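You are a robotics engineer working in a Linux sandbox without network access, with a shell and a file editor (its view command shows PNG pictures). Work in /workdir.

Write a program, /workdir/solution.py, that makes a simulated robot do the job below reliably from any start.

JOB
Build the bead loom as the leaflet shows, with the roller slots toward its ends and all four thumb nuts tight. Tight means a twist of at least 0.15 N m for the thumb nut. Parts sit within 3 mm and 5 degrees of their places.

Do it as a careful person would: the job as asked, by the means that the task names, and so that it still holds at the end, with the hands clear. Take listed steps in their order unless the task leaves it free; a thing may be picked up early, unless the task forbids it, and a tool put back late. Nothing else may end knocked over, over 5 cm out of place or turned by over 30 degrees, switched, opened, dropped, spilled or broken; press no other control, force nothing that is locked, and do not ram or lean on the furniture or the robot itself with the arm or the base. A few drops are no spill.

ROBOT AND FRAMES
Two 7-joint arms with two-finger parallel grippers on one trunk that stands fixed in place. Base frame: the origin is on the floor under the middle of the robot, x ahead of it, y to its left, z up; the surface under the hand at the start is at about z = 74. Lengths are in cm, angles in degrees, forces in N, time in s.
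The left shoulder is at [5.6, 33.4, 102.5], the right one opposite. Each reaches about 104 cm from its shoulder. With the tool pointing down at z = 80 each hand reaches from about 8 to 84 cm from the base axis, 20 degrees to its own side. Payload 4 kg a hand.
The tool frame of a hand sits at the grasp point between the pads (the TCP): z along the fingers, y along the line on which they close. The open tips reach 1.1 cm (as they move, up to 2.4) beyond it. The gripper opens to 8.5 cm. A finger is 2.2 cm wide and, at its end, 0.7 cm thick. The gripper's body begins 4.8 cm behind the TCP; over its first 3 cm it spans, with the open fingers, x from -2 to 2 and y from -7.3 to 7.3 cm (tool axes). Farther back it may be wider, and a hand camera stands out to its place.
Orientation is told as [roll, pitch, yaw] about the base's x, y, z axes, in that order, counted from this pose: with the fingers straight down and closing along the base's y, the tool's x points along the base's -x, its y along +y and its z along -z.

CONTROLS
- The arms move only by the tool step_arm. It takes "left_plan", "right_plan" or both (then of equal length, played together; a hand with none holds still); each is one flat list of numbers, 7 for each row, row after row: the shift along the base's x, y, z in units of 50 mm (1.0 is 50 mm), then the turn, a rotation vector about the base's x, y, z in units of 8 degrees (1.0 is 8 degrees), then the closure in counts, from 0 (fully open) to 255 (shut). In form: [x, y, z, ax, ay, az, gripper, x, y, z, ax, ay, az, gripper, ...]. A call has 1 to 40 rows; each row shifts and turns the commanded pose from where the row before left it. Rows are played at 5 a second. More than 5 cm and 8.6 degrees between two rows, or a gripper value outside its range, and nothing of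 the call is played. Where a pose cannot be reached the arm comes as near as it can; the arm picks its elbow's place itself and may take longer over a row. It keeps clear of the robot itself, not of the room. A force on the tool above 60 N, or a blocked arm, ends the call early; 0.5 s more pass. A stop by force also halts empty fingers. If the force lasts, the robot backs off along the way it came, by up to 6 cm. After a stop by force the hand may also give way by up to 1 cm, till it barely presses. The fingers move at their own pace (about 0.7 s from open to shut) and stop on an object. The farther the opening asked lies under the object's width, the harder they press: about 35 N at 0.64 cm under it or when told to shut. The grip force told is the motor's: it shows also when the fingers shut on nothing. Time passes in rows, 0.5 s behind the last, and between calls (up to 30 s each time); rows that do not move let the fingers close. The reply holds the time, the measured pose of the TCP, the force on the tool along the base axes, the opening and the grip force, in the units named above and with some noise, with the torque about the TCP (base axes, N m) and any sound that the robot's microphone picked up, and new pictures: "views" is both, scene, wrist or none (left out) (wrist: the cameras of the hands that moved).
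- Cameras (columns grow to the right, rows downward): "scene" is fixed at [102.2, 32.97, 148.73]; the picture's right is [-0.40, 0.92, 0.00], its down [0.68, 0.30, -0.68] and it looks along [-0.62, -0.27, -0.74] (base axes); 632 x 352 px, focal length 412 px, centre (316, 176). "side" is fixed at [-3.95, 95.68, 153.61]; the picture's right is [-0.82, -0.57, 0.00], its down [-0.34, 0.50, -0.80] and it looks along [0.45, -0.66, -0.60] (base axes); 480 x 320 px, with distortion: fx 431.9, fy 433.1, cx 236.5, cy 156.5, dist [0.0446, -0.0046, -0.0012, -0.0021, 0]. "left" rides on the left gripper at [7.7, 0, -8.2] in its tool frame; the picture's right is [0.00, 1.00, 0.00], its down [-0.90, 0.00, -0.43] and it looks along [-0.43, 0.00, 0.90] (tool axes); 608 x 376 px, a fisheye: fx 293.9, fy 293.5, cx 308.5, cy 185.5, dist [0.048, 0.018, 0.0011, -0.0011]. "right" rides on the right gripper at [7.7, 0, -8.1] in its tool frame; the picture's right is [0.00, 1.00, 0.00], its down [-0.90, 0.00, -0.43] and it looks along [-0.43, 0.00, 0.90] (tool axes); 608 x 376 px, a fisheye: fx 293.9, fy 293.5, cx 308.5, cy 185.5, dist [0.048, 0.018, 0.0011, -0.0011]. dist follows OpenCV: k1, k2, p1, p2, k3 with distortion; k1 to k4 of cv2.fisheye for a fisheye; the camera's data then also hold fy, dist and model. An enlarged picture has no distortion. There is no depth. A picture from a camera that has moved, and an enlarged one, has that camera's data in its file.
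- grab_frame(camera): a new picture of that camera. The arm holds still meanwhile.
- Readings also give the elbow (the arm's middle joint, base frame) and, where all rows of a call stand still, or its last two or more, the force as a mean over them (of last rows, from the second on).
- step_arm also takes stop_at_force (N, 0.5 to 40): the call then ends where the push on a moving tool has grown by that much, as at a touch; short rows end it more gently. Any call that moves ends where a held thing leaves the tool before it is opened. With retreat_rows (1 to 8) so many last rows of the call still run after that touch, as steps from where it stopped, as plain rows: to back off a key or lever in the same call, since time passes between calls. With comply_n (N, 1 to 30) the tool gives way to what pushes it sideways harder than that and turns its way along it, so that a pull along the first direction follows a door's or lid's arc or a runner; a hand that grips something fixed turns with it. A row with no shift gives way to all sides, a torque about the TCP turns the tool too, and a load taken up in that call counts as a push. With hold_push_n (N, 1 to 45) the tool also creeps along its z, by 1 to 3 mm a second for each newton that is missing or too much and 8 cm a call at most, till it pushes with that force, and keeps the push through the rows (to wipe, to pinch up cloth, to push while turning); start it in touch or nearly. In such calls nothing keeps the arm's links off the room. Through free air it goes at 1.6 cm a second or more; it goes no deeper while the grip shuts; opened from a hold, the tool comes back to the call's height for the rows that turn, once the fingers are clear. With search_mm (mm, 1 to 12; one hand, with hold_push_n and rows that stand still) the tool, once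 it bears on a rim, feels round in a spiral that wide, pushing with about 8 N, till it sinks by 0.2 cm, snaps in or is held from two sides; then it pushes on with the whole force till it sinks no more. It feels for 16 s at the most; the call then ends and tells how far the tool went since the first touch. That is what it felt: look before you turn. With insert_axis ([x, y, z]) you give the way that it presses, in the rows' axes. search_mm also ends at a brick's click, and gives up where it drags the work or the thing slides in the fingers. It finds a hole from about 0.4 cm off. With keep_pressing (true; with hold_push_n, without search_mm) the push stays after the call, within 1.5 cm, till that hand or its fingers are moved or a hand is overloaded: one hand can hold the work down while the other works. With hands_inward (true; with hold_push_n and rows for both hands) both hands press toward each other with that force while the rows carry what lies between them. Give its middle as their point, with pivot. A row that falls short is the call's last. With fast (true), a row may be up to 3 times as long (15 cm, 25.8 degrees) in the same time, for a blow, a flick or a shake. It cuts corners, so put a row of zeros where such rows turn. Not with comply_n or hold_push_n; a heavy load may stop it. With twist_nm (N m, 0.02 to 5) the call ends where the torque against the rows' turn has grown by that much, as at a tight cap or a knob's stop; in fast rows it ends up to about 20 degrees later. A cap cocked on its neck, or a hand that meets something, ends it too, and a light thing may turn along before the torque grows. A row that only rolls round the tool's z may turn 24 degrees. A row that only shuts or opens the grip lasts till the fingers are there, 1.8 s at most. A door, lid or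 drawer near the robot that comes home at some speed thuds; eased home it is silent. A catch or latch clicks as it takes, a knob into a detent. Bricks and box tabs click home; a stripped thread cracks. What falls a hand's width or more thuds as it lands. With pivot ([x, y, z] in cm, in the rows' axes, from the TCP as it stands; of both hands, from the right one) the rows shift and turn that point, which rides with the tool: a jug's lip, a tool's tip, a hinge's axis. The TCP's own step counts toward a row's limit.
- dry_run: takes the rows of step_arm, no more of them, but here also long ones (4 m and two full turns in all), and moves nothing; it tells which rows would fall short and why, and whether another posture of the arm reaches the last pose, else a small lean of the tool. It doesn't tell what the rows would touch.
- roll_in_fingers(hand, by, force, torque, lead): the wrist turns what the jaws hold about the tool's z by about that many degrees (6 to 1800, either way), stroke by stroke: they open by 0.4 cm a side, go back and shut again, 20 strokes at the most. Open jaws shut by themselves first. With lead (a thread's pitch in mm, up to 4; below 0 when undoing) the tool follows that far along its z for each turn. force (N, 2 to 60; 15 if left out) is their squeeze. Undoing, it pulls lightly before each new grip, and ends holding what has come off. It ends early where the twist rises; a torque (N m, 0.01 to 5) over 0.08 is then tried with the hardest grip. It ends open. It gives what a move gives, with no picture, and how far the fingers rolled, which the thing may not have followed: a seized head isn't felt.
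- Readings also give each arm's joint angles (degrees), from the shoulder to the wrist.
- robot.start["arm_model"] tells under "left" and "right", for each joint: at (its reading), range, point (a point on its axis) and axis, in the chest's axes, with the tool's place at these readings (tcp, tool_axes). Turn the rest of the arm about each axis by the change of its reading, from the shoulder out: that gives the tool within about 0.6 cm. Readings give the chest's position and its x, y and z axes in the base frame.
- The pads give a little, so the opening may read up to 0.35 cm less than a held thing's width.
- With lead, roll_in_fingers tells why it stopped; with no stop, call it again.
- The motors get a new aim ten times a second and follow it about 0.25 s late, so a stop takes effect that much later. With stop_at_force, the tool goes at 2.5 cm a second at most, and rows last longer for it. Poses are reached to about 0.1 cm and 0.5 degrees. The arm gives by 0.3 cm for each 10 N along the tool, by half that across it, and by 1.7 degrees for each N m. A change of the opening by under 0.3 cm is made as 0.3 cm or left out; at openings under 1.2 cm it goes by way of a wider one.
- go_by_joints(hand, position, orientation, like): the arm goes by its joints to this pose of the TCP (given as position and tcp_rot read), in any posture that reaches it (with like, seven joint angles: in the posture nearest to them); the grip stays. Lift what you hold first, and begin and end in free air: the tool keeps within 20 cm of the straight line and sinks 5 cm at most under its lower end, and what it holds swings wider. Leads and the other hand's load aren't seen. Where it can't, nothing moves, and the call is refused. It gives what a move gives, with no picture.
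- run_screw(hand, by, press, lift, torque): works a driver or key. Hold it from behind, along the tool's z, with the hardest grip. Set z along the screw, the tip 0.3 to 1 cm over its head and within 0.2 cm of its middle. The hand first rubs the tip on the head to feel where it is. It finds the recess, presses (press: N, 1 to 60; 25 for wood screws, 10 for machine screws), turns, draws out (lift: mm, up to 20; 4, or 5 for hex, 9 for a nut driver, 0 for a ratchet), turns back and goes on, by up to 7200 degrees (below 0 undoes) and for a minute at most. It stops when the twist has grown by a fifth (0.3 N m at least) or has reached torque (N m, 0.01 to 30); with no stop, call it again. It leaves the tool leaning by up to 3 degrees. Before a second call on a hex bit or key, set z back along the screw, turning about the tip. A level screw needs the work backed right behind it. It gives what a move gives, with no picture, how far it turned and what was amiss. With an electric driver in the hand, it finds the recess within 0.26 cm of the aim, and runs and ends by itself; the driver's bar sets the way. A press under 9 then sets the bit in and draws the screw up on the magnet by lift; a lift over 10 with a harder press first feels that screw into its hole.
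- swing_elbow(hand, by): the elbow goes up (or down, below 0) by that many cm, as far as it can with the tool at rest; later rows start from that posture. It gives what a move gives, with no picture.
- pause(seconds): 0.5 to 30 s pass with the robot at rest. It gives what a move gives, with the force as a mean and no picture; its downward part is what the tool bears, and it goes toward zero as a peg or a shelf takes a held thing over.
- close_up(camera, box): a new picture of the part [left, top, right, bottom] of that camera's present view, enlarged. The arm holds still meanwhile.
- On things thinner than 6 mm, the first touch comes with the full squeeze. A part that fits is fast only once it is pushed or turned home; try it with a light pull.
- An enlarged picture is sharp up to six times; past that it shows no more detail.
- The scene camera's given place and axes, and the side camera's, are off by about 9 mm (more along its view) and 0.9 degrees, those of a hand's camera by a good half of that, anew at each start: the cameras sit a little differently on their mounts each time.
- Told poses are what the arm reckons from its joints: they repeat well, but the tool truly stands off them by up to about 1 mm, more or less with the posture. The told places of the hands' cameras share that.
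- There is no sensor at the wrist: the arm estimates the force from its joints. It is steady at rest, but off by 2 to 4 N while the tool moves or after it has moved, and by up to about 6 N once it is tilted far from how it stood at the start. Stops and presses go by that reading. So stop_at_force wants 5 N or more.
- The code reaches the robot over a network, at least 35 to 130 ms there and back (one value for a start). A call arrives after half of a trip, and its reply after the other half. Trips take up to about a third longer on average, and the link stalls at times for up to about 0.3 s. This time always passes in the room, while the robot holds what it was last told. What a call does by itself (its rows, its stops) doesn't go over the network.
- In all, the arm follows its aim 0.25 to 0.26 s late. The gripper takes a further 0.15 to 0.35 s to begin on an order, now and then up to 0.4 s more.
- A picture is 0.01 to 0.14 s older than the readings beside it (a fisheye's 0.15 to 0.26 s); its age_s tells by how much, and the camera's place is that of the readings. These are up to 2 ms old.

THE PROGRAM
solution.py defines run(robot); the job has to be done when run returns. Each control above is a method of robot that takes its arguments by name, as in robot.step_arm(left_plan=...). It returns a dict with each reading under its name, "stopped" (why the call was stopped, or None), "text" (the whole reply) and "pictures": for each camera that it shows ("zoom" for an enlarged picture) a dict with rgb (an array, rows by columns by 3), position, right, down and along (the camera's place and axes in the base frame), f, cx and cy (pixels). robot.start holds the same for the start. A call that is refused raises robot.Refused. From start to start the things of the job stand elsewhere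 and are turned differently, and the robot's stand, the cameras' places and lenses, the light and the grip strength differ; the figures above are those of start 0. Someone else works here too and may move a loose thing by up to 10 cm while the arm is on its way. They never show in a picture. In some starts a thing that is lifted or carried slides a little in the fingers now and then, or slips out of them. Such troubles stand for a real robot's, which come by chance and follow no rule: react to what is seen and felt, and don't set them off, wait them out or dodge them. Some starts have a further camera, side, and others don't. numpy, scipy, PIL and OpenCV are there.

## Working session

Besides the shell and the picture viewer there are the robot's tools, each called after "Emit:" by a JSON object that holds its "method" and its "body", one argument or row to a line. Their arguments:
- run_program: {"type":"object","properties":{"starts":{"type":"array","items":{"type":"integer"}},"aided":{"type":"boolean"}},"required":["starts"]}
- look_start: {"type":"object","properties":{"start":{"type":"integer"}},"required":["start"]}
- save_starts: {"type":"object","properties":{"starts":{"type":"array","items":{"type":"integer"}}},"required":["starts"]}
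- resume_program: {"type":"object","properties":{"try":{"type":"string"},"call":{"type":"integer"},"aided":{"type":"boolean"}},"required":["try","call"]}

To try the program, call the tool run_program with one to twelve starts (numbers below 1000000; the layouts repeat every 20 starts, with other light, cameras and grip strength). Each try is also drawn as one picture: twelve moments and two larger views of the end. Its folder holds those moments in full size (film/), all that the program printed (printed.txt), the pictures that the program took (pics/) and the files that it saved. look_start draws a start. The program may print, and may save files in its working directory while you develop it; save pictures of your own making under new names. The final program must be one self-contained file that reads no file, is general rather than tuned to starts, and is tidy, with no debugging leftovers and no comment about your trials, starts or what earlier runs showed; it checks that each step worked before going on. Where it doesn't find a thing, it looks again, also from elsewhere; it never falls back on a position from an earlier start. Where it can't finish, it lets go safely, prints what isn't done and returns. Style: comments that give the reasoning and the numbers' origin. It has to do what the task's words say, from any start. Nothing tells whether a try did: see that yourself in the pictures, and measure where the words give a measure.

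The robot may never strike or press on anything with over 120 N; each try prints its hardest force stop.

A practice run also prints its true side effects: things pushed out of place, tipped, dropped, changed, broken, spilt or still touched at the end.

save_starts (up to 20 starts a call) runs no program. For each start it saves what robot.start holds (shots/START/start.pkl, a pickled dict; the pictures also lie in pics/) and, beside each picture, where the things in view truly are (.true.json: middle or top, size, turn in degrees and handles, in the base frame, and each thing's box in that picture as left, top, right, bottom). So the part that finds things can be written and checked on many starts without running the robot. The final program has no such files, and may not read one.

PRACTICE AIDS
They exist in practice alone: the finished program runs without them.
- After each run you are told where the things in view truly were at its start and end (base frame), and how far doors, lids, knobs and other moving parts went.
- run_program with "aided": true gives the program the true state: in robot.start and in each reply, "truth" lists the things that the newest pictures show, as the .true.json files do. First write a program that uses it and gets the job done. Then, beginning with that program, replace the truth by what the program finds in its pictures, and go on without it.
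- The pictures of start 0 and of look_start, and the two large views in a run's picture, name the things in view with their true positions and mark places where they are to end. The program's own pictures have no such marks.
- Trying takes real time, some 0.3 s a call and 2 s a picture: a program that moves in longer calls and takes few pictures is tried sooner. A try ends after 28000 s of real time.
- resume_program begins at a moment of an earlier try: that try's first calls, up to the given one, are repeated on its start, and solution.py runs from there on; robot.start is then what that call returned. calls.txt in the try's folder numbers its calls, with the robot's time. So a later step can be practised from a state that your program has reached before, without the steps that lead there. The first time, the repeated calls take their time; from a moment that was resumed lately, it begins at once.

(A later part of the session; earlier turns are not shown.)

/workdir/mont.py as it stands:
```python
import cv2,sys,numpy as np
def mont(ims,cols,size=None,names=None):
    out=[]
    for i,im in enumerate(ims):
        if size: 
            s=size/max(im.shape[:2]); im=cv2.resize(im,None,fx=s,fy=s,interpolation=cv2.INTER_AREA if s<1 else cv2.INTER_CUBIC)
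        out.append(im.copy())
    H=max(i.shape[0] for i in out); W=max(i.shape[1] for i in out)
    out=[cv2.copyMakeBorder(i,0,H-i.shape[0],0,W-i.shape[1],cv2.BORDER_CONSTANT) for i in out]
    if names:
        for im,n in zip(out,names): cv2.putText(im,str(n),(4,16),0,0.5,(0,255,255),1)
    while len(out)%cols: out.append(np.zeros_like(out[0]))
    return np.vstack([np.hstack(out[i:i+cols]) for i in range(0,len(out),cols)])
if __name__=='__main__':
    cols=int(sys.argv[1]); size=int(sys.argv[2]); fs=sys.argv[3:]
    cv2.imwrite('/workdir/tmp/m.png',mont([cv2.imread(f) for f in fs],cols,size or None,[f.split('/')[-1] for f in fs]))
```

```bash
cd /workdir && grep -n "" runs/030_start65/log.txt | sed -n '60,260p' | grep -v "see_loom" | cut -c1-230
```

```text
60:   201 #92   seated [-0.02  0.02  0.01  0.03 -0.05  0.29]
61:   201 #94 take left cheek [61.04 24.84 78.56]>[66.76  7.7  76.03] cost 0.2 lean 2/0 wind 107/101 open 2.4 
62:   210 #98    see_part [ 0.04 -0.02  0.52 -0.14  0.97  2.42] sh 0.64 n 302 d024 
63:   210 #98       part [61.05 24.95 79.07] tilt 3.5
64:   214 #101    see_part [ 0.    0.03 -0.08  0.32 -0.63  0.14] sh 0.60 n 291 d025 
65:   214 #101       part [61.03 24.92 78.99] tilt 2.8
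66:   219 #104 insert left cheek [61.03 24.92 78.99]>[66.76  7.7  76.03] cost 0.2 lean 3/0 wind 109/101 open 2.4 cheek@[10.8 -4. ]
67:   226 #108    see_load [-0.31 -0.09 -0.17 -0.34  6.67  0.42] sh 0.57 n 204 d026 
69:   256 #111    see_load [ 0.    0.03 -0.05  0.22  1.47  0.17] sh 0.60 n 208 d028 
71:   286 #114    see_load [-0.16  0.01  0.05 -0.07  7.35 -0.02] sh 0.54 n 204 d030 
73:   319 #118 finish cheek@[10.8 -4. ] left
74:   319 #118 see_seated left cheek@[10.8 -4. ]
76:   319 #119    see_seated [-0.05 -0.02  0.11 -0.18  0.94  0.02] sh 0.61 n 284 d033 
77:   319 #119   seated [-0.05 -0.02  0.11 -0.18  0.94  0.02]
78:   319 #121 take left cheek [55.56 24.69 78.49]>[ 58.85 -12.42  76.03] cost 1.6 lean 9/10 wind 278/291 open 2.4 
79:   328 #125    see_part [ 0.08 -0.14  0.22  0.43 -0.59 -0.4 ] sh 0.96 n 300 d034 
80:   328 #125       part [55.4  24.62 78.71] tilt 0.1
81:   333 #128    see_part [ 0.02 -0.01 -0.03  0.07  0.04  0.03] sh 0.92 n 269 d035 
82:   333 #128       part [55.39 24.6  78.68] tilt 0.1
83:   337 #131 insert left cheek [55.39 24.6  78.68]>[ 58.85 -12.42  76.03] cost 1.6 lean 10/10 wind 277/291 open 2.4 cheek@[-10.8  -4. ]
84:   346 #135    see_load [-0.05 -0.06  0.04 -0.32  0.21  0.52] sh 0.95 n 190 d036 
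86:   349 #138    see_load [ 0.01  0.    0.   -0.02 -0.08  0.1 ] sh 0.93 n 190 d038 
88:   356 #142 finish cheek@[-10.8  -4. ] left
89:   356 #142 see_seated left cheek@[-10.8  -4. ]
91:   356 #143    see_seated [-0.01 -0.    0.01 -0.06  0.04  0.25] sh 0.91 n 287 d041 
92:   356 #143   seated [-0.01 -0.    0.01 -0.06  0.04  0.25]
93:   367 #147 take right roller [ 54.02 -37.98  75.1 ]>[ 54.17 -12.27  80.03] cost 0.0 lean 1/0 wind 214/56 open 3.6 
94:   375 #150    see_part [-0.01 -0.01  0.09 -0.5  -0.02  0.19] sh 0.91 n 506 d042 
95:   375 #150       part [ 54.04 -37.97  75.19] tilt 0.2
96:   380 #153    see_part [0.01 0.   0.03 0.96 0.23 0.03] sh 0.87 n 520 d043 
97:   380 #153       part [ 54.03 -37.97  75.22] tilt 1.0
98:   385 #156 insert right roller [ 54.03 -37.97  75.22]>[ 54.17 -12.27  80.03] cost 0.0 lean 1/0 wind 214/56 open 3.6 roller@[-12.4   0. ]
99:   393 #160    see_load [ 0.01 -0.   -0.04 -0.01 -0.17 -0.07] sh 0.90 n 476 d044 
101:   397 #163    see_load [-0.    0.    0.   -0.02  0.02 -0.01] sh 0.91 n 475 d046 
103:   406 #167 finish roller@[-12.4   0. ] right
104:   406 #167 see_seated right roller@[-12.4   0. ]
106:   406 #168    see_seated [ 0.08  0.08 -0.02  0.3  -0.19 -0.03] sh 0.90 n 405 d049 
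107:   406 #168   seated [ 0.08  0.08 -0.02  0.3  -0.19 -0.03]
108:   406 #170 take right roller [ 79.92 -31.46  75.15]>[63.94 10.61 80.03] cost 5.2 lean 21/20 wind 256/266 open 3.6 
109:   419 #174    see_part [-0.    0.11  0.09  0.02 -0.58 -0.03] sh 0.82 n 485 d050 
110:   419 #174       part [ 79.84 -31.53  75.24] tilt 0.9
111:   423 #177    see_part [ 0.02  0.01 -0.02  0.33 -0.13 -0.09] sh 0.82 n 515 d051 
112:   423 #177       part [ 79.82 -31.53  75.22] tilt 0.6
113:   428 #180 insert right roller [ 79.82 -31.53  75.22]>[63.94 10.61 80.03] cost 5.2 lean 20/20 wind 255/266 open 3.6 roller@[12.4  0. ]
114:   437 #184    see_load [ 0.   -0.    0.01 -0.04 -0.24 -0.09] sh 0.89 n 495 d052 
116:   441 #186 PRINT Trouble: the right hand fell short.
117:   441 #186 look_round [63.63 10.81 85.58]
118:   457 #193 take_stock 3s base [59.05 -0.76 73.98  0.    0.   66.72] table [ 34. -61.] [94. 58.] 73.98 missing []
119:   457 #193       TRUE warp roller [54.3, -12.1, 80.0] -113.0 [2.4, 12.0, 2.3]
120:   457 #193       TRUE warp roller [63.2, 7.6, 97.0] 73.0 [2.4, 12.0, 2.3]
121:   457 #193 put_aside right
122:   457 #194 set_down right roller [63.23  7.59 97.04]>[44.    1.   75.18] cost 1.1 lean 12/20 wind 247/39 open 3.6
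123:   469 #197    see_load [0.01 0.   0.12 0.04 0.19 0.06] sh 0.87 n 388 d054 
124:   474 #199     step_arm {'stop_at_force': 7} ['stopped in row 16 (right hand): FORCE'] [44.43, 0.96, 76.63] [-1.1, -0.6, 0.3] 2.35
125:   494 #209 inspect roller [44.    1.   75.18] yaw 0 up [0. 0. 1.] ?
126:   494 #209     is 56s roller [44.06  1.79 75.16] yaw -179 up [-0.   -0.32  0.95] sh 0.73 d057
127:   494 #211 take left roller [44.06  1.79 75.16]>[63.96 10.63 80.03] cost 2.3 lean 18/0 wind 247/188 open 3.6 
128:   529 #214    see_part [ 0.06 -0.03 -0.08 -0.07 -0.49 -0.01] sh 0.87 n 513 d058 
129:   529 #214       part [44.    1.84 75.09] tilt 18.5
130:   534 #217    see_part [0.02 0.   0.01 0.86 0.36 0.01] sh 0.85 n 499 d059 
131:   534 #217       part [43.98  1.84 75.1 ] tilt 17.6
132:   539 #220 insert left roller [43.98  1.84 75.1 ]>[63.96 10.63 80.03] cost 2.3 lean 18/0 wind 246/188 open 3.6 roller@[12.4  0. ]
133:   544 #224    see_load [ 0.51 -0.11 -0.8  -0.11 -5.48 -0.58] sh 0.47 n 472 d060 
134:   544 #224 PRINT Trouble: the roller in the fingers is not to be made out.
135:   544 #224 put_aside left
136:   544 #225 set_down left roller [63.99 10.69 86.19]>[44.    1.   75.18] cost 0.0 lean 0/0 wind 188/51 open 3.6
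137:   584 #229    see_load [-0.01 -0.17 -0.03 -0.13 -0.16 -0.38] sh 0.61 n 354 d061 
138:   618 #231     step_arm {'stop_at_force': 7} ['stopped in row 15 (left hand): FORCE'] [44.11, 0.98, 77.18] [-2.5, 1.3, 1.9] 2.41
139:   634 #240 inspect roller [44.    1.   75.18] yaw 0 up [0. 0. 1.] ?
140:   634 #240     is 65s roller [44.08  0.94 75.14] yaw 1 up [-0.   -0.07  1.  ] sh 0.69 d064
141:   634 #242 take left roller [44.08  0.94 75.14]>[63.96 10.63 80.03] cost 0.4 lean 4/0 wind 44/188 open 3.6 
142:   674 #245    see_part [ 0.01 -0.04 -0.08  1.61 -0.87  0.16] sh 0.82 n 513 d065 
143:   674 #245       part [44.1   0.9  75.06] tilt 2.7
144:   679 #248    see_part [ 0.05  0.05  0.03 -0.7   0.41 -0.03] sh 0.81 n 511 d066 
145:   679 #248       part [44.14  0.95 75.09] tilt 3.3
146:   684 #251     step_arm {} ['stopped in row 5 (left hand): the held thing left the tool'] [44.14, 1.05, 79.1] [-0.8, 1.0, 0.6] 0.0
147:   686 #252 PRINT Trouble: a roller slipped out of the fingers.
148:   686 #252 look_round [44.14  1.05 79.09]
149:   697 #259 take_stock 169s base [59.18 -0.67 73.98  0.    0.   67.49] table [ 34. -61.] [94. 58.] 73.98 missing []
150:   697 #259     new roller [43.87  1.46 75.06] yaw -177 up [0.   0.48 0.88] ?
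151:   697 #259       TRUE warp roller [54.3, -12.1, 80.0] -113.0 [2.4, 12.0, 2.3]
152:   697 #259       TRUE warp roller [43.8, 1.5, 75.2] 92.0 [2.4, 12.0, 2.3]
153:   741 #265 inspect roller [43.87  1.46 75.06] yaw -177 up [0.   0.48 0.88] ?
154:   741 #265     is 41s roller [43.89  1.49 75.13] yaw -178 up [-0.01  0.46  0.89] sh 0.66 d069
155:   741 #267 take left roller [43.89  1.49 75.13]>[63.93 10.79 80.03] cost 7.2 lean 27/0 wind 158/189 open 3.6 
156:   775 #270    see_part [-0.05 -0.    0.01 -1.57 -0.66  0.38] sh 0.87 n 525 d070 
157:   775 #270       part [43.94  1.5  75.14] tilt 25.8
158:   780 #273    see_part [ 0.07  0.37 -0.16 -0.08  1.03  1.43] sh 0.43 n 536 d071 
159:   780 #273 PRINT Trouble: a roller is not where it was seen.
160:   780 #273 look_round [43.94  1.5  75.14]
161:   796 #280 take_stock 90s base [59.21 -0.7  73.98  0.    0.   67.46] table [ 34. -61.] [94. 58.] 73.98 missing []
162:   796 #280     gone roller [43.94  1.5  75.14] yaw -178 up [0.01 0.43 0.9 ] ?
163:   796 #280     new roller [43.96  0.19 75.08] yaw 2 up [-0.01 -0.75  0.66] ?
164:   796 #280       TRUE warp roller [54.3, -12.1, 80.0] -113.0 [2.4, 12.0, 2.3]
165:   796 #280       TRUE warp roller [43.8, 0.3, 75.2] -88.0 [2.4, 12.0, 2.3]
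166:   840 #286 inspect roller [43.96  0.19 75.08] yaw 2 up [-0.01 -0.75  0.66] ?
167:   840 #286     is 26s roller [43.94  0.23 75.14] yaw -178 up [ 0.   -0.67  0.75] sh 0.70 d074
168:   840 #286 make_room roller
169:   879 #290     step_arm {'stop_at_force': 6} ['stopped in row 14 (left hand): FORCE'] [43.93, 0.15, 78.73] [0.1, 0.5, 3.5] 0.0
170:   896 #300 inspect roller [43.94  3.23 75.14] yaw -178 up [ 0.   -0.67  0.75] ?
171:   896 #300     is 22s roller [43.96  1.82 75.11] yaw -178 up [-0.   -0.73  0.68] sh 0.64 d077
172:   930 #303 take right roller [43.96  1.82 75.11]>[44.    1.   75.18] cost 12.9 lean 42/5 wind 216/134 open 7.1 
173:   942 #306    see_part [ 0.13 -0.05  0.06 -0.59  0.62 -0.47] sh 0.89 n 479 d078 
174:   942 #306       part [43.84  1.8  75.18] tilt 47.7
175:   947 #309    see_part [-0.02 -0.02 -0.02 -0.03 -0.02 -0.06] sh 0.88 n 296 d079 
176:   947 #309       part [43.86  1.84 75.19] tilt 47.7
177:   951 #312 set_down right roller [43.86  1.84 75.19]>[44.    1.   75.18] cost 12.9 lean 43/5 wind 214/134 open 7.1
178:   964 #316    see_load [ 0.   -0.08 -0.08 -5.3  -0.05 -0.03] sh 0.97 n 182 d080 
179:   969 #318     step_arm {'stop_at_force': 7} ['stopped in row 15 (right hand): FORCE'] [43.95, 0.6, 77.66] [-0.4, 1.6, 0.6] 6.47
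180:   989 #328 inspect roller [44.    1.   75.18] yaw 0 up [0. 0. 1.] ?
181:   989 #328     is 15s roller [44.08  0.87 75.12] yaw 1 up [ 0.01 -0.45  0.89] sh 0.66 d083
182:   989 #330 take left roller [44.08  0.87 75.12]>[63.97 10.76 80.03] cost 4.6 lean 27/0 wind 156/189 open 3.6 
183:  1010 #333    see_part [0.03 0.07 0.01 0.23 0.68 0.46] sh 0.87 n 513 d084 
184:  1010 #333       part [44.11  0.94 75.11] tilt 26.7
185:  1015 #336    see_part [-0.03  0.03  0.01 -0.03 -0.05  0.01] sh 0.87 n 497 d085 
186:  1015 #336       part [44.08  0.96 75.1 ] tilt 26.7
187:  1019 #339 insert left roller [44.08  0.96 75.1 ]>[63.97 10.76 80.03] cost 4.6 lean 27/0 wind 159/189 open 3.6 roller@[12.4  0. ]
188:  1025 #343    see_load [-0.5   0.   -0.7  -0.02  7.42 -0.27] sh 0.50 n 453 d086 
189:  1025 #343 PRINT Trouble: the roller in the fingers is not to be made out.
190:  1025 #343 put_aside left
191:  1025 #344 set_down left roller [63.98 10.75 86.24]>[44.    1.   75.18] cost 0.0 lean 0/0 wind 189/231 open 3.5
192:  1062 #348    see_load [-0.19  0.01 -0.26 -0.01  4.31 -0.55] sh 0.49 n 339 d087 
193:  1093 #350     step_arm {'stop_at_force': 7} ['stopped in row 15 (left hand): FORCE'] [44.05, 0.57, 77.59] [-0.2, 0.6, 2.5] 2.32
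194:  1111 #359 inspect roller [44.    1.   75.18] yaw 0 up [0. 0. 1.] ?
195:  1111 #359     is 17s roller [44.02  0.56 75.15] yaw 1 up [0.01 0.28 0.96] sh 0.66 d090
196:  1111 #361 take left roller [44.02  0.56 75.15]>[63.97 10.76 80.03] cost 1.9 lean 16/0 wind 66/189 open 3.6 
197:  1140 #364    see_part [-0.02 -0.04 -0.11  0.72 -0.43 -0.11] sh 0.86 n 509 d091 
198:  1140 #364       part [44.    0.55 75.03] tilt 16.9
199:  1145 #367    see_part [ 0.01  0.03  0.04 -0.98  0.51  0.  ] sh 0.84 n 497 d092 
200:  1145 #367       part [44.01  0.57 75.09] tilt 15.9
201:  1150 #370 insert left roller [44.01  0.57 75.09]>[63.97 10.76 80.03] cost 1.9 lean 16/0 wind 66/189 open 3.6 roller@[12.4  0. ]
202:  1158 #374    see_load [-0.04  0.17 -0.07  0.02  0.26  0.45] sh 0.86 n 467 d093 
204:  1162 #377    see_load [-0.    0.    0.01 -0.12  0.43  0.11] sh 0.84 n 465 d095 
206:  1165 #379 PRINT Trouble: the left hand fell short.
207:  1165 #379 look_round [64.15 10.49 86.15]
208:  1178 #386 take_stock 0s base [59.23 -0.9  73.98  0.    0.   67.54] table [ 34. -61.] [94. 58.] 73.98 missing []
209:  1178 #386       TRUE warp roller [54.3, -12.1, 80.0] -113.0 [2.4, 12.0, 2.3]
210:  1178 #386       TRUE warp roller [64.2, 12.8, 95.6] 170.0 [2.4, 12.0, 2.3]
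211:  1178 #386 put_aside left
212:  1178 #387 set_down left roller [64.23 12.84 95.53]>[44.    1.   75.18] cost 0.0 lean 12/1 wind 299/51 open 3.6
213:  1190 #390    see_load [ 0.02 -0.   -0.19 -0.01  0.42  0.15] sh 0.89 n 341 d097 
214:  1195 #392     step_arm {'stop_at_force': 7} ['stopped in row 15 (left hand): FORCE'] [43.86, 1.1, 77.44] [-0.8, 1.0, 2.8] 2.32
215:  1210 #401 inspect roller [44.    1.   75.18] yaw 0 up [0. 0. 1.] ?
216:  1210 #401     is 22s roller [43.86  0.84 75.12] yaw 0 up [-0.01 -0.13  0.99] sh 0.67 d100
217:  1210 #401 RECHECK
218:  1210 #401 leave
219:  1236 #402 real 2113
```

```bash
cd /workdir && awk '($1>=178 && $1<=188)||($1>=370&&$1<=381)' runs/030_start65/joints.txt; sed -n '113,116p;200,206p' runs/030_start65/log.txt | cut -c1-200; cd runs/030_start65; python3 ../../mont.py 3 520 d024* d026* d060* d071* d086* d087*; ls ../../tmp/m.png
```

```text
178 right [79, -31, 77] [0, 20, 133] [11, 66, 8, 50, 11, 52, -61] [44, -26, 120]
179 right [79, -31, 77] [0, 20, 133] [11, 66, 8, 50, 11, 53, -61] [44, -26, 120]
180 right [79, -31, 79] [0, 20, 133] [11, 64, 8, 50, 11, 55, -60] [43, -26, 121]
181 right [79, -31, 94] [-1, 20, 133] [10, 57, 7, 36, 10, 74, -55] [41, -28, 125]
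182 right [64, 11, 94] [0, 20, 157] [46, 60, 4, 31, 15, 82, -69] [32, -7, 124]
183 right [64, 11, 88] [0, 20, 157] [46, 61, 5, 40, 15, 72, -72] [32, -7, 123]
185 right [64, 11, 88] [0, 20, 157] [46, 61, 5, 40, 15, 72, -72] [32, -7, 123]
186 right [64, 11, 86] [0, 21, 157] [47, 62, 5, 43, 16, 68, -73] [32, -6, 122]
187 right [64, 11, 90] [0, 20, 157] [46, 60, 5, 38, 15, 75, -70] [32, -7, 123]
188 right [53, 6, 98] [0, 12, -8] [26, 58, -39, 33, 22, 103, 125] [38, -18, 125]
370 left [44, 0, 80] [16, 0, 1] [43, 50, -7, 80, 18, 64, 120] [30, 11, 129]
371 left [44, 0, 90] [16, 0, 1] [43, 43, -8, 75, 16, 76, 124] [27, 14, 134]
372 left [64, 10, 90] [0, 0, 157] [32, 51, 25, 58, -20, 75, 13] [34, 16, 129]
373 left [64, 10, 88] [0, 0, 157] [32, 51, 25, 59, -20, 73, 13] [34, 16, 129]
375 left [64, 11, 88] [0, 0, 157] [32, 52, 25, 58, -20, 74, 13] [35, 16, 128]
376 left [64, 10, 86] [0, 0, 157] [32, 52, 24, 61, -20, 70, 13] [35, 16, 128]
378 left [64, 10, 86] [0, 0, 157] [31, 53, 24, 60, -20, 71, 14] [35, 16, 128]
379 left [64, 10, 86] [0, 0, 157] [31, 53, 24, 60, -20, 71, 14] [35, 16, 128]
380 left [64, 11, 90] [0, -1, 157] [31, 51, 24, 56, -19, 77, 13] [34, 16, 129]
381 left [64, 9, 98] [0, 12, 74] [18, 47, 2, 48, -13, 85, 91] [36, 24, 131]
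   428 #180 insert right roller [ 79.82 -31.53  75.22]>[63.94 10.61 80.03] cost 5.2 lean 20/20 wind 255/266 open 3.6 roller@[12.4  0. ]
   437 #184    see_load [ 0.   -0.    0.01 -0.04 -0.24 -0.09] sh 0.89 n 495 d052 
   437 #184    see_loom [-0.02 -0.01 -0.01  0.05 -0.01  0.05] sh 0.78 n 211 d053 within 0.84
   441 #186 PRINT Trouble: the right hand fell short.
  1145 #367       part [44.01  0.57 75.09] tilt 15.9
  1150 #370 insert left roller [44.01  0.57 75.09]>[63.97 10.76 80.03] cost 1.9 lean 16/0 wind 66/189 open 3.6 roller@[12.4  0. ]
  1158 #374    see_load [-0.04  0.17 -0.07  0.02  0.26  0.45] sh 0.86 n 467 d093 
  1158 #374    see_loom [-0.09 -0.12 -0.07  0.03 -0.06  0.13] sh 0.80 n 367 d094 within 0.90
  1162 #377    see_load [-0.    0.    0.01 -0.12  0.43  0.11] sh 0.84 n 465 d095 
  1162 #377    see_loom [ 0.01 -0.   -0.12  0.18 -0.08 -0.1 ] sh 0.79 n 385 d096 within 0.86
  1165 #379 PRINT Trouble: the left hand fell short.
../../tmp/m.png
```

View /workdir/tmp/m.png

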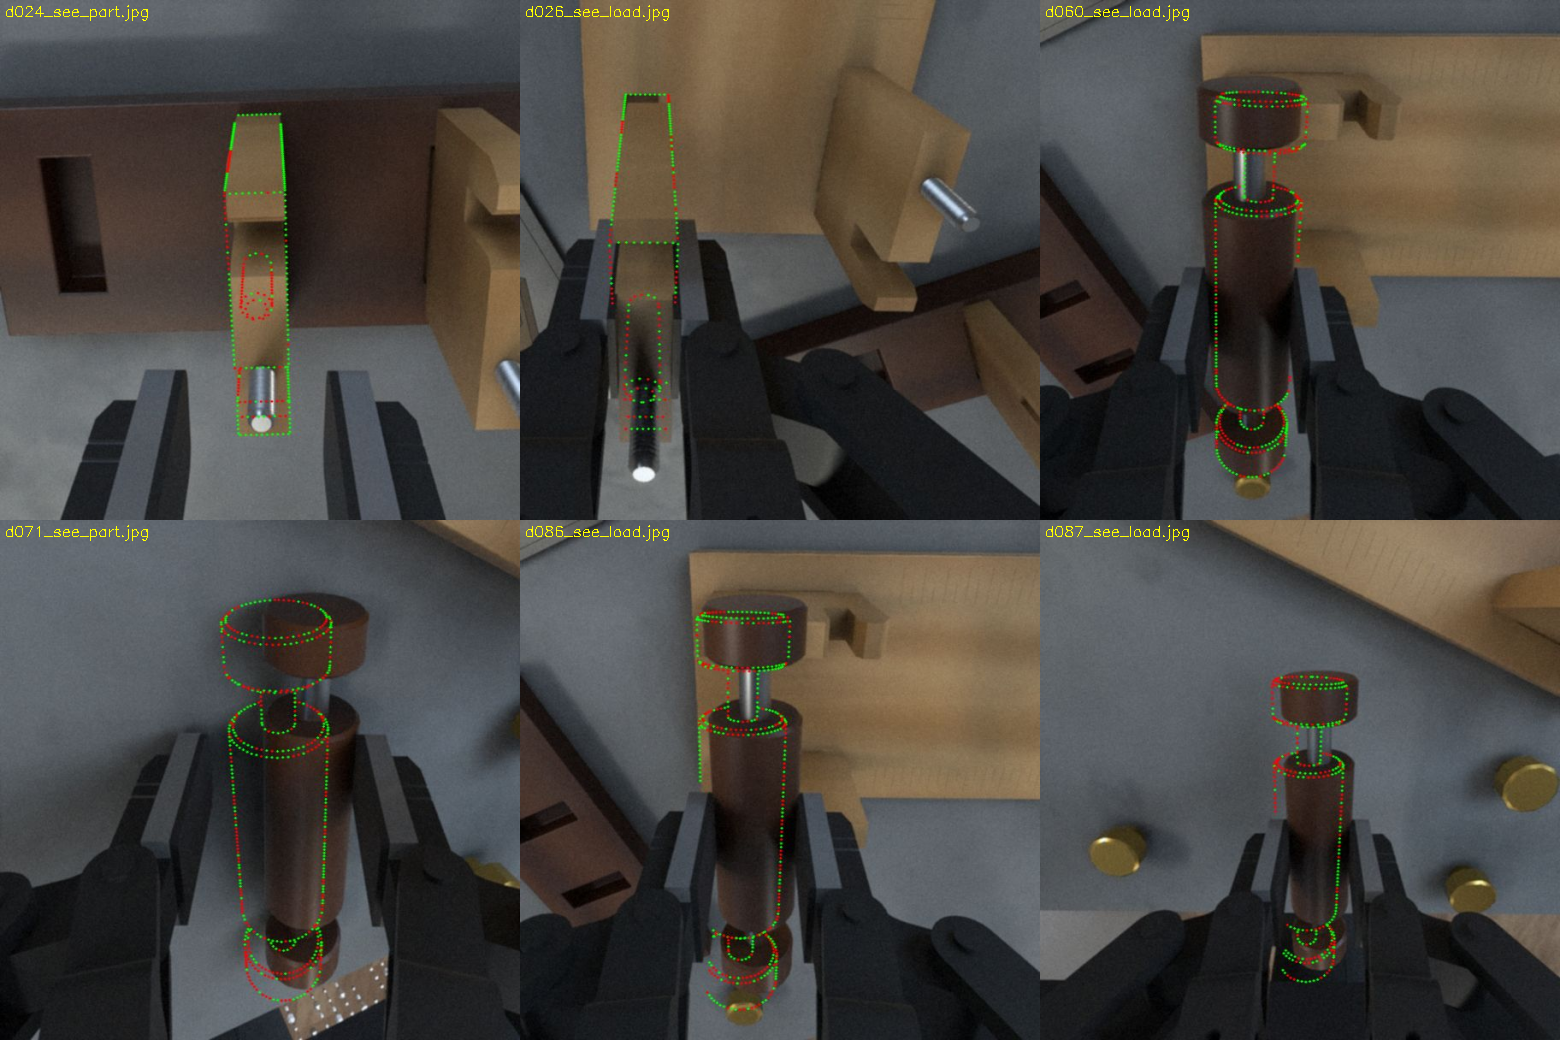

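```bash
cd /workdir && cat src/d_parts.py | sed -n 1,200p; sed -n '1,32p' runs/030_start65/log.txt | cut -c1-200
```

```text
# ---------------------------------------------------------------------------
# The kit and what stands round it, measured in enlarged pictures
# ---------------------------------------------------------------------------

MORTISE_X, MORTISE_Y = 10.8, 4.0          # the mortises' middles, from the base's middle
BASE_TOP = 2.0
CHEEK_TOP, TENON, STUD = 6.0, 1.2, 1.8    # over the shoulder, under it, and over the cheek's top
SLOT_X, STUD_X = 1.6, -1.6                # along the cheek, from its middle
SLOT_DEPTH = 2.4
ROLLER_RADIUS, NECK_RADIUS = 1.2, 0.4
COMB_TOP, SPRING_TOP = 1.1, 1.8
NUT_TOP, NUT_FLATS = 2.0, 2.6
FIRST_THREAD = 0.6                        # over its seat a nut meets its thread, which has a pitch of 0.1 cm


def base_shape():
    """Origin under its middle, x along it."""
    shape = box((-15, 15), (-6.2, 6.2), (0, BASE_TOP))
    for x, y in product((-MORTISE_X, MORTISE_X), (-MORTISE_Y, MORTISE_Y)):
        shape += rim(oblong((x - 2.05, x + 2.05), (y - 0.65, y + 0.65), BASE_TOP))
    return shape


def cheek_shape():
    """Origin in the middle of its shoulder, x toward the slot. The tenon gets no edges: mostly it is sunk."""
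    top, floor, near, far = CHEEK_TOP, CHEEK_TOP - SLOT_DEPTH, SLOT_X - 0.475, SLOT_X + 0.475
    prong = [(3.2, 0), (3.2, top - 0.8), (2.8, top), (far + 0.2, top), (far, top - 0.3)]
    back = [(near, top - 0.3), (near - 0.2, top), (-3.2, top), (-3.2, 0)]
    shape = plate([*prong, (far, floor), (near, floor), *back], 1.2).only_edges()
    for piece in ([*prong, (far, 0)], [(near, 0), *back], [(-3.2, 0), (3.2, 0), (3.2, floor), (-3.2, floor)]):
        shape += plate(piece, 1.2).only_solids()
    stud = lathe([(0.29, top), (0.29, top + STUD - 0.1), (0.2, top + STUD)], 16).moved(shift(STUD_X))
    return shape + stud + box((-2, 2), (-0.6, 0.6), (-TENON, 0)).only_solids()


def roller_shape():
    """Origin in its middle, x along it."""
    def drum(start, end):
        r = ROLLER_RADIUS
        return lathe([(r - 0.1, start), (r, start + 0.1), (r, end - 0.1), (r - 0.1, end)], 24)
    end = lathe([(NECK_RADIUS, 3.25), (NECK_RADIUS, 4.75)], 16) + drum(4.75, 6.0)
    return (drum(-3.25, 3.25) + end + end.moved(turn(180))).moved(turn(y=90))


def comb_shape():
    """Origin under its middle, x along it. The spring has no steady outline and only hides things."""
    shape = box((-5.3, 5.3), (-1, 1), (0, COMB_TOP))
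    for x in (-MORTISE_Y, MORTISE_Y):
        shape += rim(circle(x, 0, COMB_TOP, 0.39)) + rim(circle(x, 0, 0, 0.39), -UP)
    return shape + box((-2.4, 2.4), (-0.35, 0.35), (COMB_TOP, SPRING_TOP)).only_solids()


def nut_shape():
    """Origin under its hub, x and y across flats of its twelve-sided head."""
    head = lathe([(1.35, 0.9), (1.35, NUT_TOP - 0.11), (1.2, NUT_TOP)], 12).moved(turn(z=15))
    return head + lathe([(0.8, 0), (0.8, 0.9)], 20) + rim(circle(0, 0, 0, 0.33), -UP)


LEAFLET_FACE = turn(y=-60)    # its x runs up the sheet, which leans back by 30 degrees


def leaflet_shape():
    """Origin in the middle of its foot, x to its back. The clearest edges are those of its view from above."""
    sheet = box((0, 30.3), (-21, 21), (-0.3, 0)) + rim(oblong((3.9, 9.6), (-19.3, -5.7), 0))
    stand = plate([(0.5, 0), (19.5, 0), (15.3, 26)], 40).only_solids()
    return sheet.moved(LEAFLET_FACE) + stand


class Kind:
    """One sort of thing.

    marks: points of it that show its colour, the first near its middle.
    rests: the ways it lies on a level face at z = 0, each as (pose, flips, yaws). flips counts the quarter turns
           to the way it is built in; yaws is the range of turns about the vertical that look different.
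    twins: the turns that leave it as it is.
    holds: where the pads can take it, each as (point, closing axis, width, how far the tips pass the point, cost).
           The cost is for a hold that is far from the middle or small; most of those are for a fallen part.
    entry: how far it has to be over its seat to hang free of everything.
    extra: what hands have to keep clear of besides its shape.
    """

    def __init__(self, name, shape, colour, marks, rests, twins=(np.eye(4),), holds=(), entry=0.0, extra=Shape()):
        self.name, self.shape, self.colour, self.marks = name, shape, colour, np.array(marks, float)
        self.rests, self.twins, self.holds, self.entry, self.bulk = rests, twins, holds, entry, shape + extra
        self.radius = np.linalg.norm((shape.corners - self.marks[0])[:, :2], axis=1).max()

    @cached_property
    def probes(self):
        """Where it can bear on something: its corners, and for a part also points along its edges, 0.8 cm apart."""
        along = [np.linspace(a, b, int(norm(b - a) / 0.8) + 2) for a, b in self.shape.edges[:, :2] if self.holds]
        points = np.vstack([self.shape.corners, *along])
        return points[np.unique(np.round(points / 0.8), axis=0, return_index=True)[1]]

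    def flips(self, T):
        """The quarter turns that a part at this pose is from the way it is built in."""
        ups = [(twin[:3, :3] @ rest[2, :3], flips) for rest, flips, _ in self.rests for twin in self.twins]
        return max(ups, key=lambda up: up[0] @ T[2, :3])[1]


AS_IT_IS = [(np.eye(4), 0, (0, 180))]

BASE = Kind('base', base_shape(), 'light wood', [(0, 0, 2), *oblong((-6, 6), (-5, 5), 2), (14, 0, 2), (-14, 0, 2)],
            AS_IT_IS)
RACK = Kind('cheek rack', box((-11, 11), (-3.6, 3.6), (0, 1.7)), 'dark wood',
            [(0, 0, 1), *oblong((-10.3, 10.3), (-3.4, 3.4), 1), *oblong((-5.6, 5.6), (-3.4, 3.4), 1)], AS_IT_IS)
REST = Kind('roller rest', box((-6, 6), (-6.5, 6.5), (0, 0.6)), 'dark wood',
            [(0, 0, 0.6), *oblong((-5, 5), (-5.5, 5.5), 0.6)], AS_IT_IS,
            extra=box((-4.7, 4.7), (-4.7, 4.7), (0, 1.0)))    # its rails, whichever way they run
LEAFLET = Kind('leaflet', leaflet_shape(), 'light wood',
               apply(LEAFLET_FACE, [(6.7, -12.5, 0), *oblong((5, 8.5), (-15, -10), 0), (6.7, 3, 0), (19, 15, 0)]),
               [(np.eye(4), 0, (-45, 45))],    # it is there to be read, so it faces the robot
               extra=plate([(-0.8, 0), (20, 0), (15, 27.4)], 43.4))    # 0.7 cm more, since its outline is faint

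CHEEK = Kind('cheek', cheek_shape(), 'light wood', [(0, 0, 3), *oblong((-2.5, 2.6), (0, 0), 5)[:2], (0, 0, 5.5)],
             [(shift(z=TENON), 0, (0, 360)),
              (shift(z=0.6) @ turn(90), 1, (0, 360)), (shift(z=0.6) @ turn(-90), 1, (0, 360)),
              (shift(z=3.2) @ turn(y=90), 1, (0, 360)), (shift(z=3.2) @ turn(y=-90), 1, (0, 360))],
             holds=[((0, 0, 4.2), Y, 1.2, 1.55, 0), ((0, 0, 3.6), X, 6.4, 0.8, 1.5), ((0, 0, 1.4), X, 6.4, 0.8, 2),
                    ((0, 0, 2.4), UP, CHEEK_TOP + TENON, 0.45, 3), ((-3.3, 0, 3), UP, CHEEK_TOP, 0.45, 4),
                    ((3.3, 0, 3), UP, CHEEK_TOP, 0.45, 5), ((0, 0, -1.3), X, 4.0, 0.45, 4),    # the tenon
                    ((STUD_X, 0, 7.35), X, 0.58, 0.45, 4)],                                    # the stud
             entry=TENON)
ROLLER = Kind('roller', roller_shape(), 'dark wood', [(0, 0, 0), (2.5, 0, 0), (-2.5, 0, 0), (5.4, 0, 0), (-5.4, 0, 0)],
              [(shift(z=ROLLER_RADIUS), 0, (0, 180)), (shift(z=6) @ turn(y=90), 1, (0, 1))],
              twins=(np.eye(4), turn(z=180)),
              holds=[((x, 0, 0), Y, 2 * ROLLER_RADIUS, 0.95, 0.4 * x) for x in (0, 1, 2, 5.2)]
              + [((0, 0, 0.9), X, 6.5, 0.25, 4)],    # from within its necks, which needs no room beside it
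              entry=SLOT_DEPTH - NECK_RADIUS + ROLLER_RADIUS)
COMB = Kind('comb', comb_shape(), 'teal',
            [(0, 0, 0.5), *oblong((-3, 3), (-0.6, 0.6), 0.5), (4.9, 0, 0.5), (-4.9, 0, 0.5)],
            [(np.eye(4), 0, (0, 180)), (shift(z=5.3) @ turn(y=90), 1, (0, 360)),
             (shift(z=1) @ turn(90), 2, (0, 360)), (shift(z=1.45) @ turn(135), 2, (0, 360)),
             (shift(z=SPRING_TOP) @ turn(180), 2, (0, 180))],
            twins=(np.eye(4), turn(z=180)),
            holds=[((x, 0, 0.55), Y, 2.0, 0.35, 0.4 * x) for x in (0, 1.5, 3.8, 5.2)]
            + [((x, 0, 0.55), UP, COMB_TOP, 0.6, 0.4 * x) for x in (4.1, 5.2)]
            + [((x, 0, 0.55), unit(Y - UP), 2.2, 0.85, 3 + 0.4 * x) for x in (0, 2, 4.1)],    # tilted on its spring
            entry=STUD)
NUT = Kind('thumb nut', nut_shape(), 'brass', [(0, 0, 1.4), *oblong((-0.5, 0.5), (-0.5, 0.5), 1.4)],
           [(np.eye(4), 0, (0, 30)), (shift(z=NUT_FLATS / 2) @ turn(y=90), 1, (0, 360)),
            (shift(z=0.7) @ turn(y=60), 1, (0, 360)), (shift(z=NUT_TOP) @ turn(180), 2, (0, 30))],
           twins=[turn(z=a) for a in range(0, 360, 30)],
           holds=[((0, 0, 1.45), Y, NUT_FLATS, 1.1, 0), ((0, 0, 1), UP, NUT_TOP, 0.9, 2)],
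           entry=STUD - COMB_TOP - FIRST_THREAD)


class Thing:
    """A thing at a pose. A part that is in doubt has to be inspected from nearby before it is taken."""

    def __init__(self, kind, T, in_doubt=False):
        self.kind, self.pose, self.in_doubt = kind, T, in_doubt

    @property
    def shape(self):
        return self.kind.shape.moved(self.pose)

    @property
    def middle(self):
        return apply(self.pose, self.kind.marks[0])


def solids_of(things):
    return [solid for thing in things for solid in thing.shape.solids]


class Seat:
    """A place in the loom, told in the base's frame. It is done once its part was seen to sit right (a nut: tight)."""

    def __init__(self, kind, T):
        self.kind, self.pose, self.filled, self.done = kind, T, False, False
        self.landing = shift(z=FIRST_THREAD if kind is NUT else 0) @ T    # where the part comes to rest when let down

    def misfit(self, T):
        """How far a part at T, told in the base's frame, is from sitting here: (cm, degrees).

        Nothing sinks below its seat: 0.3 cm that way are the error in depth of a look from above. A nut may be
        anywhere on its thread, and so small a thing shows its tilt only to 2 degrees. A roller may be rolled any
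        way, and lie either way round like a comb.
        """
        off = inverse(self.pose) @ T
        beside = norm(off[:3, 3] - UP * np.clip(off[2, 3], -0.3, self.landing[2, 3] - self.pose[2, 3]))
        if self.kind is NUT:
            return beside, angle(off[:3, 2], UP) - 2
        if self.kind is ROLLER:
            return beside, min(angle(off[:3, 0], X), angle(off[:3, 0], -X))
        return beside, min(gap(off, twin)[1] for twin in self.kind.twins)


def seats():
    """All twelve, in the leaflet's order. One end is the other turned round, with the slots toward the outside."""
    shoulder = BASE_TOP + 0.05    # the parts are seen to ride this much over what bears them
    top = shoulder + CHEEK_TOP
    one_end = {CHEEK: [shift(MORTISE_X, y, shoulder) for y in (-MORTISE_Y, MORTISE_Y)],
               ROLLER: [shift(MORTISE_X + SLOT_X, 0, top - SLOT_DEPTH + NECK_RADIUS) @ turn(z=90)],
               COMB: [shift(MORTISE_X + STUD_X, 0, top) @ turn(z=90)],
               NUT: [shift(MORTISE_X + STUD_X, y, top + COMB_TOP) for y in (-MORTISE_Y, MORTISE_Y)]}
    return [Seat(kind, turn(z=end) @ T) for kind, poses in one_end.items() for end in (0, 180) for T in poses]
     0 #0 find_table
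     9 #10 calibrate left
    26 #13    calibrate [-0.13  0.12  0.01 -0.25 -0.04  0.15] sh 0.91 n 350 d000 
    30 #15    calibrate [ 0.29  0.15 -0.04  0.01 -0.08  0.02] sh 1.00 n 349 d001 
    34 #17    calibrate [ 0.25  0.59 -0.02  0.29  0.24  0.07] sh 1.00 n 296 d002 
    38 #19    calibrate [-0.23  0.62  0.11 -0.21  0.52  0.17] sh 0.97 n 353 d003 
    38 #19   camera [  7.83   0.03  -8.03 -19.64 -19.79  87.48] base [59.13 -0.78 73.91  0.    0.   67.6 ]
    38 #19 calibrate right
    49 #22    calibrate [ 0.4   0.3   1.02 -0.13 -0.87 -0.76] sh 0.98 n 364 d004 
    53 #24    calibrate [ 0.08 -0.53  1.   -0.48 -0.24 -1.1 ] sh 1.00 n 314 d005 
    57 #26    calibrate [-0.5  -0.25  1.04 -0.26  0.49 -0.9 ] sh 1.00 n 292 d006 
    61 #28    calibrate [-0.6   0.19  1.04  0.61  0.42 -0.64] sh 0.90 n 413 d007 
    61 #28   camera [  7.62  -0.25  -7.3  -19.19 -20.14  88.31] base [59.01 -0.79 73.98  0.    0.   66.84]
    61 #28 survey
    96 #45 take_stock 363s base [59.08 -0.74 73.98  0.    0.   67.18] table [ 34. -61.] [94. 58.] 73.98 missing []
    96 #45     new leaflet [ 76.49 -13.42  80.12] yaw -0 up [ 0.01 -0.    1.  ]
    96 #45     new cheek rack [58.28 24.73 74.49] yaw 4 up [-0.  0.  1.]
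    96 #45     new roller rest [ 62.07 -26.45  74.44] yaw 90 up [-0.  0.  1.]
    96 #45     new cheek [49.85 24.41 78.55] yaw -88 up [-0.02 -0.01  1.  ]
    96 #45     new cheek [55.56 24.69 78.49] yaw -86 up [-0.01 -0.01  1.  ]
    96 #45     new cheek [61.04 24.84 78.56] yaw 91 up [-0.04 -0.    1.  ]
    96 #45     new cheek [66.72 25.49 78.28] yaw -87 up [-0.08  0.01  1.  ]
    96 #45     new comb [ 40.34 -32.47  74.33] yaw 94 up [0.   0.04 1.  ]
    96 #45     new comb [ 42.42 -19.25  74.4 ] yaw 101 up [0.   0.01 1.  ]
    96 #45     new roller [ 54.02 -37.98  75.1 ] yaw 152 up [0.   0.01 1.  ]
    96 #45     new roller [ 79.92 -31.46  75.15] yaw 134 up [-0.01 -0.02  1.  ]
    96 #45     new thumb nut [41.04 20.65 75.21] yaw 0 up [ 0.   -0.04  1.  ]
    96 #45     new thumb nut [39.49 11.79 75.45] yaw 16 up [-0.02  0.01  1.  ]
    96 #45     new thumb nut [36.92 -8.38 75.34] yaw 2 up [ 0.02 -0.03  1.  ]
    96 #45     new thumb nut [43.98 -9.63 75.47] yaw 0 up [-0.02  0.02  1.  ]
    96 #47 take left cheek [49.85 24.41 78.55]>[59.58 10.76 76.03] cost 0.0 lean 1/0 wind 295/100 open 2.4 
   132 #50    see_part [ 0.15 -0.04  0.15  0.3  -0.89  1.7 ] sh 0.95 n 284 d008 
```

```bash
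cd /workdir/runs/030_start65; python3 ../../mont.py 2 760 d060* d086* d085* d093*
```

```text
(no output)
```

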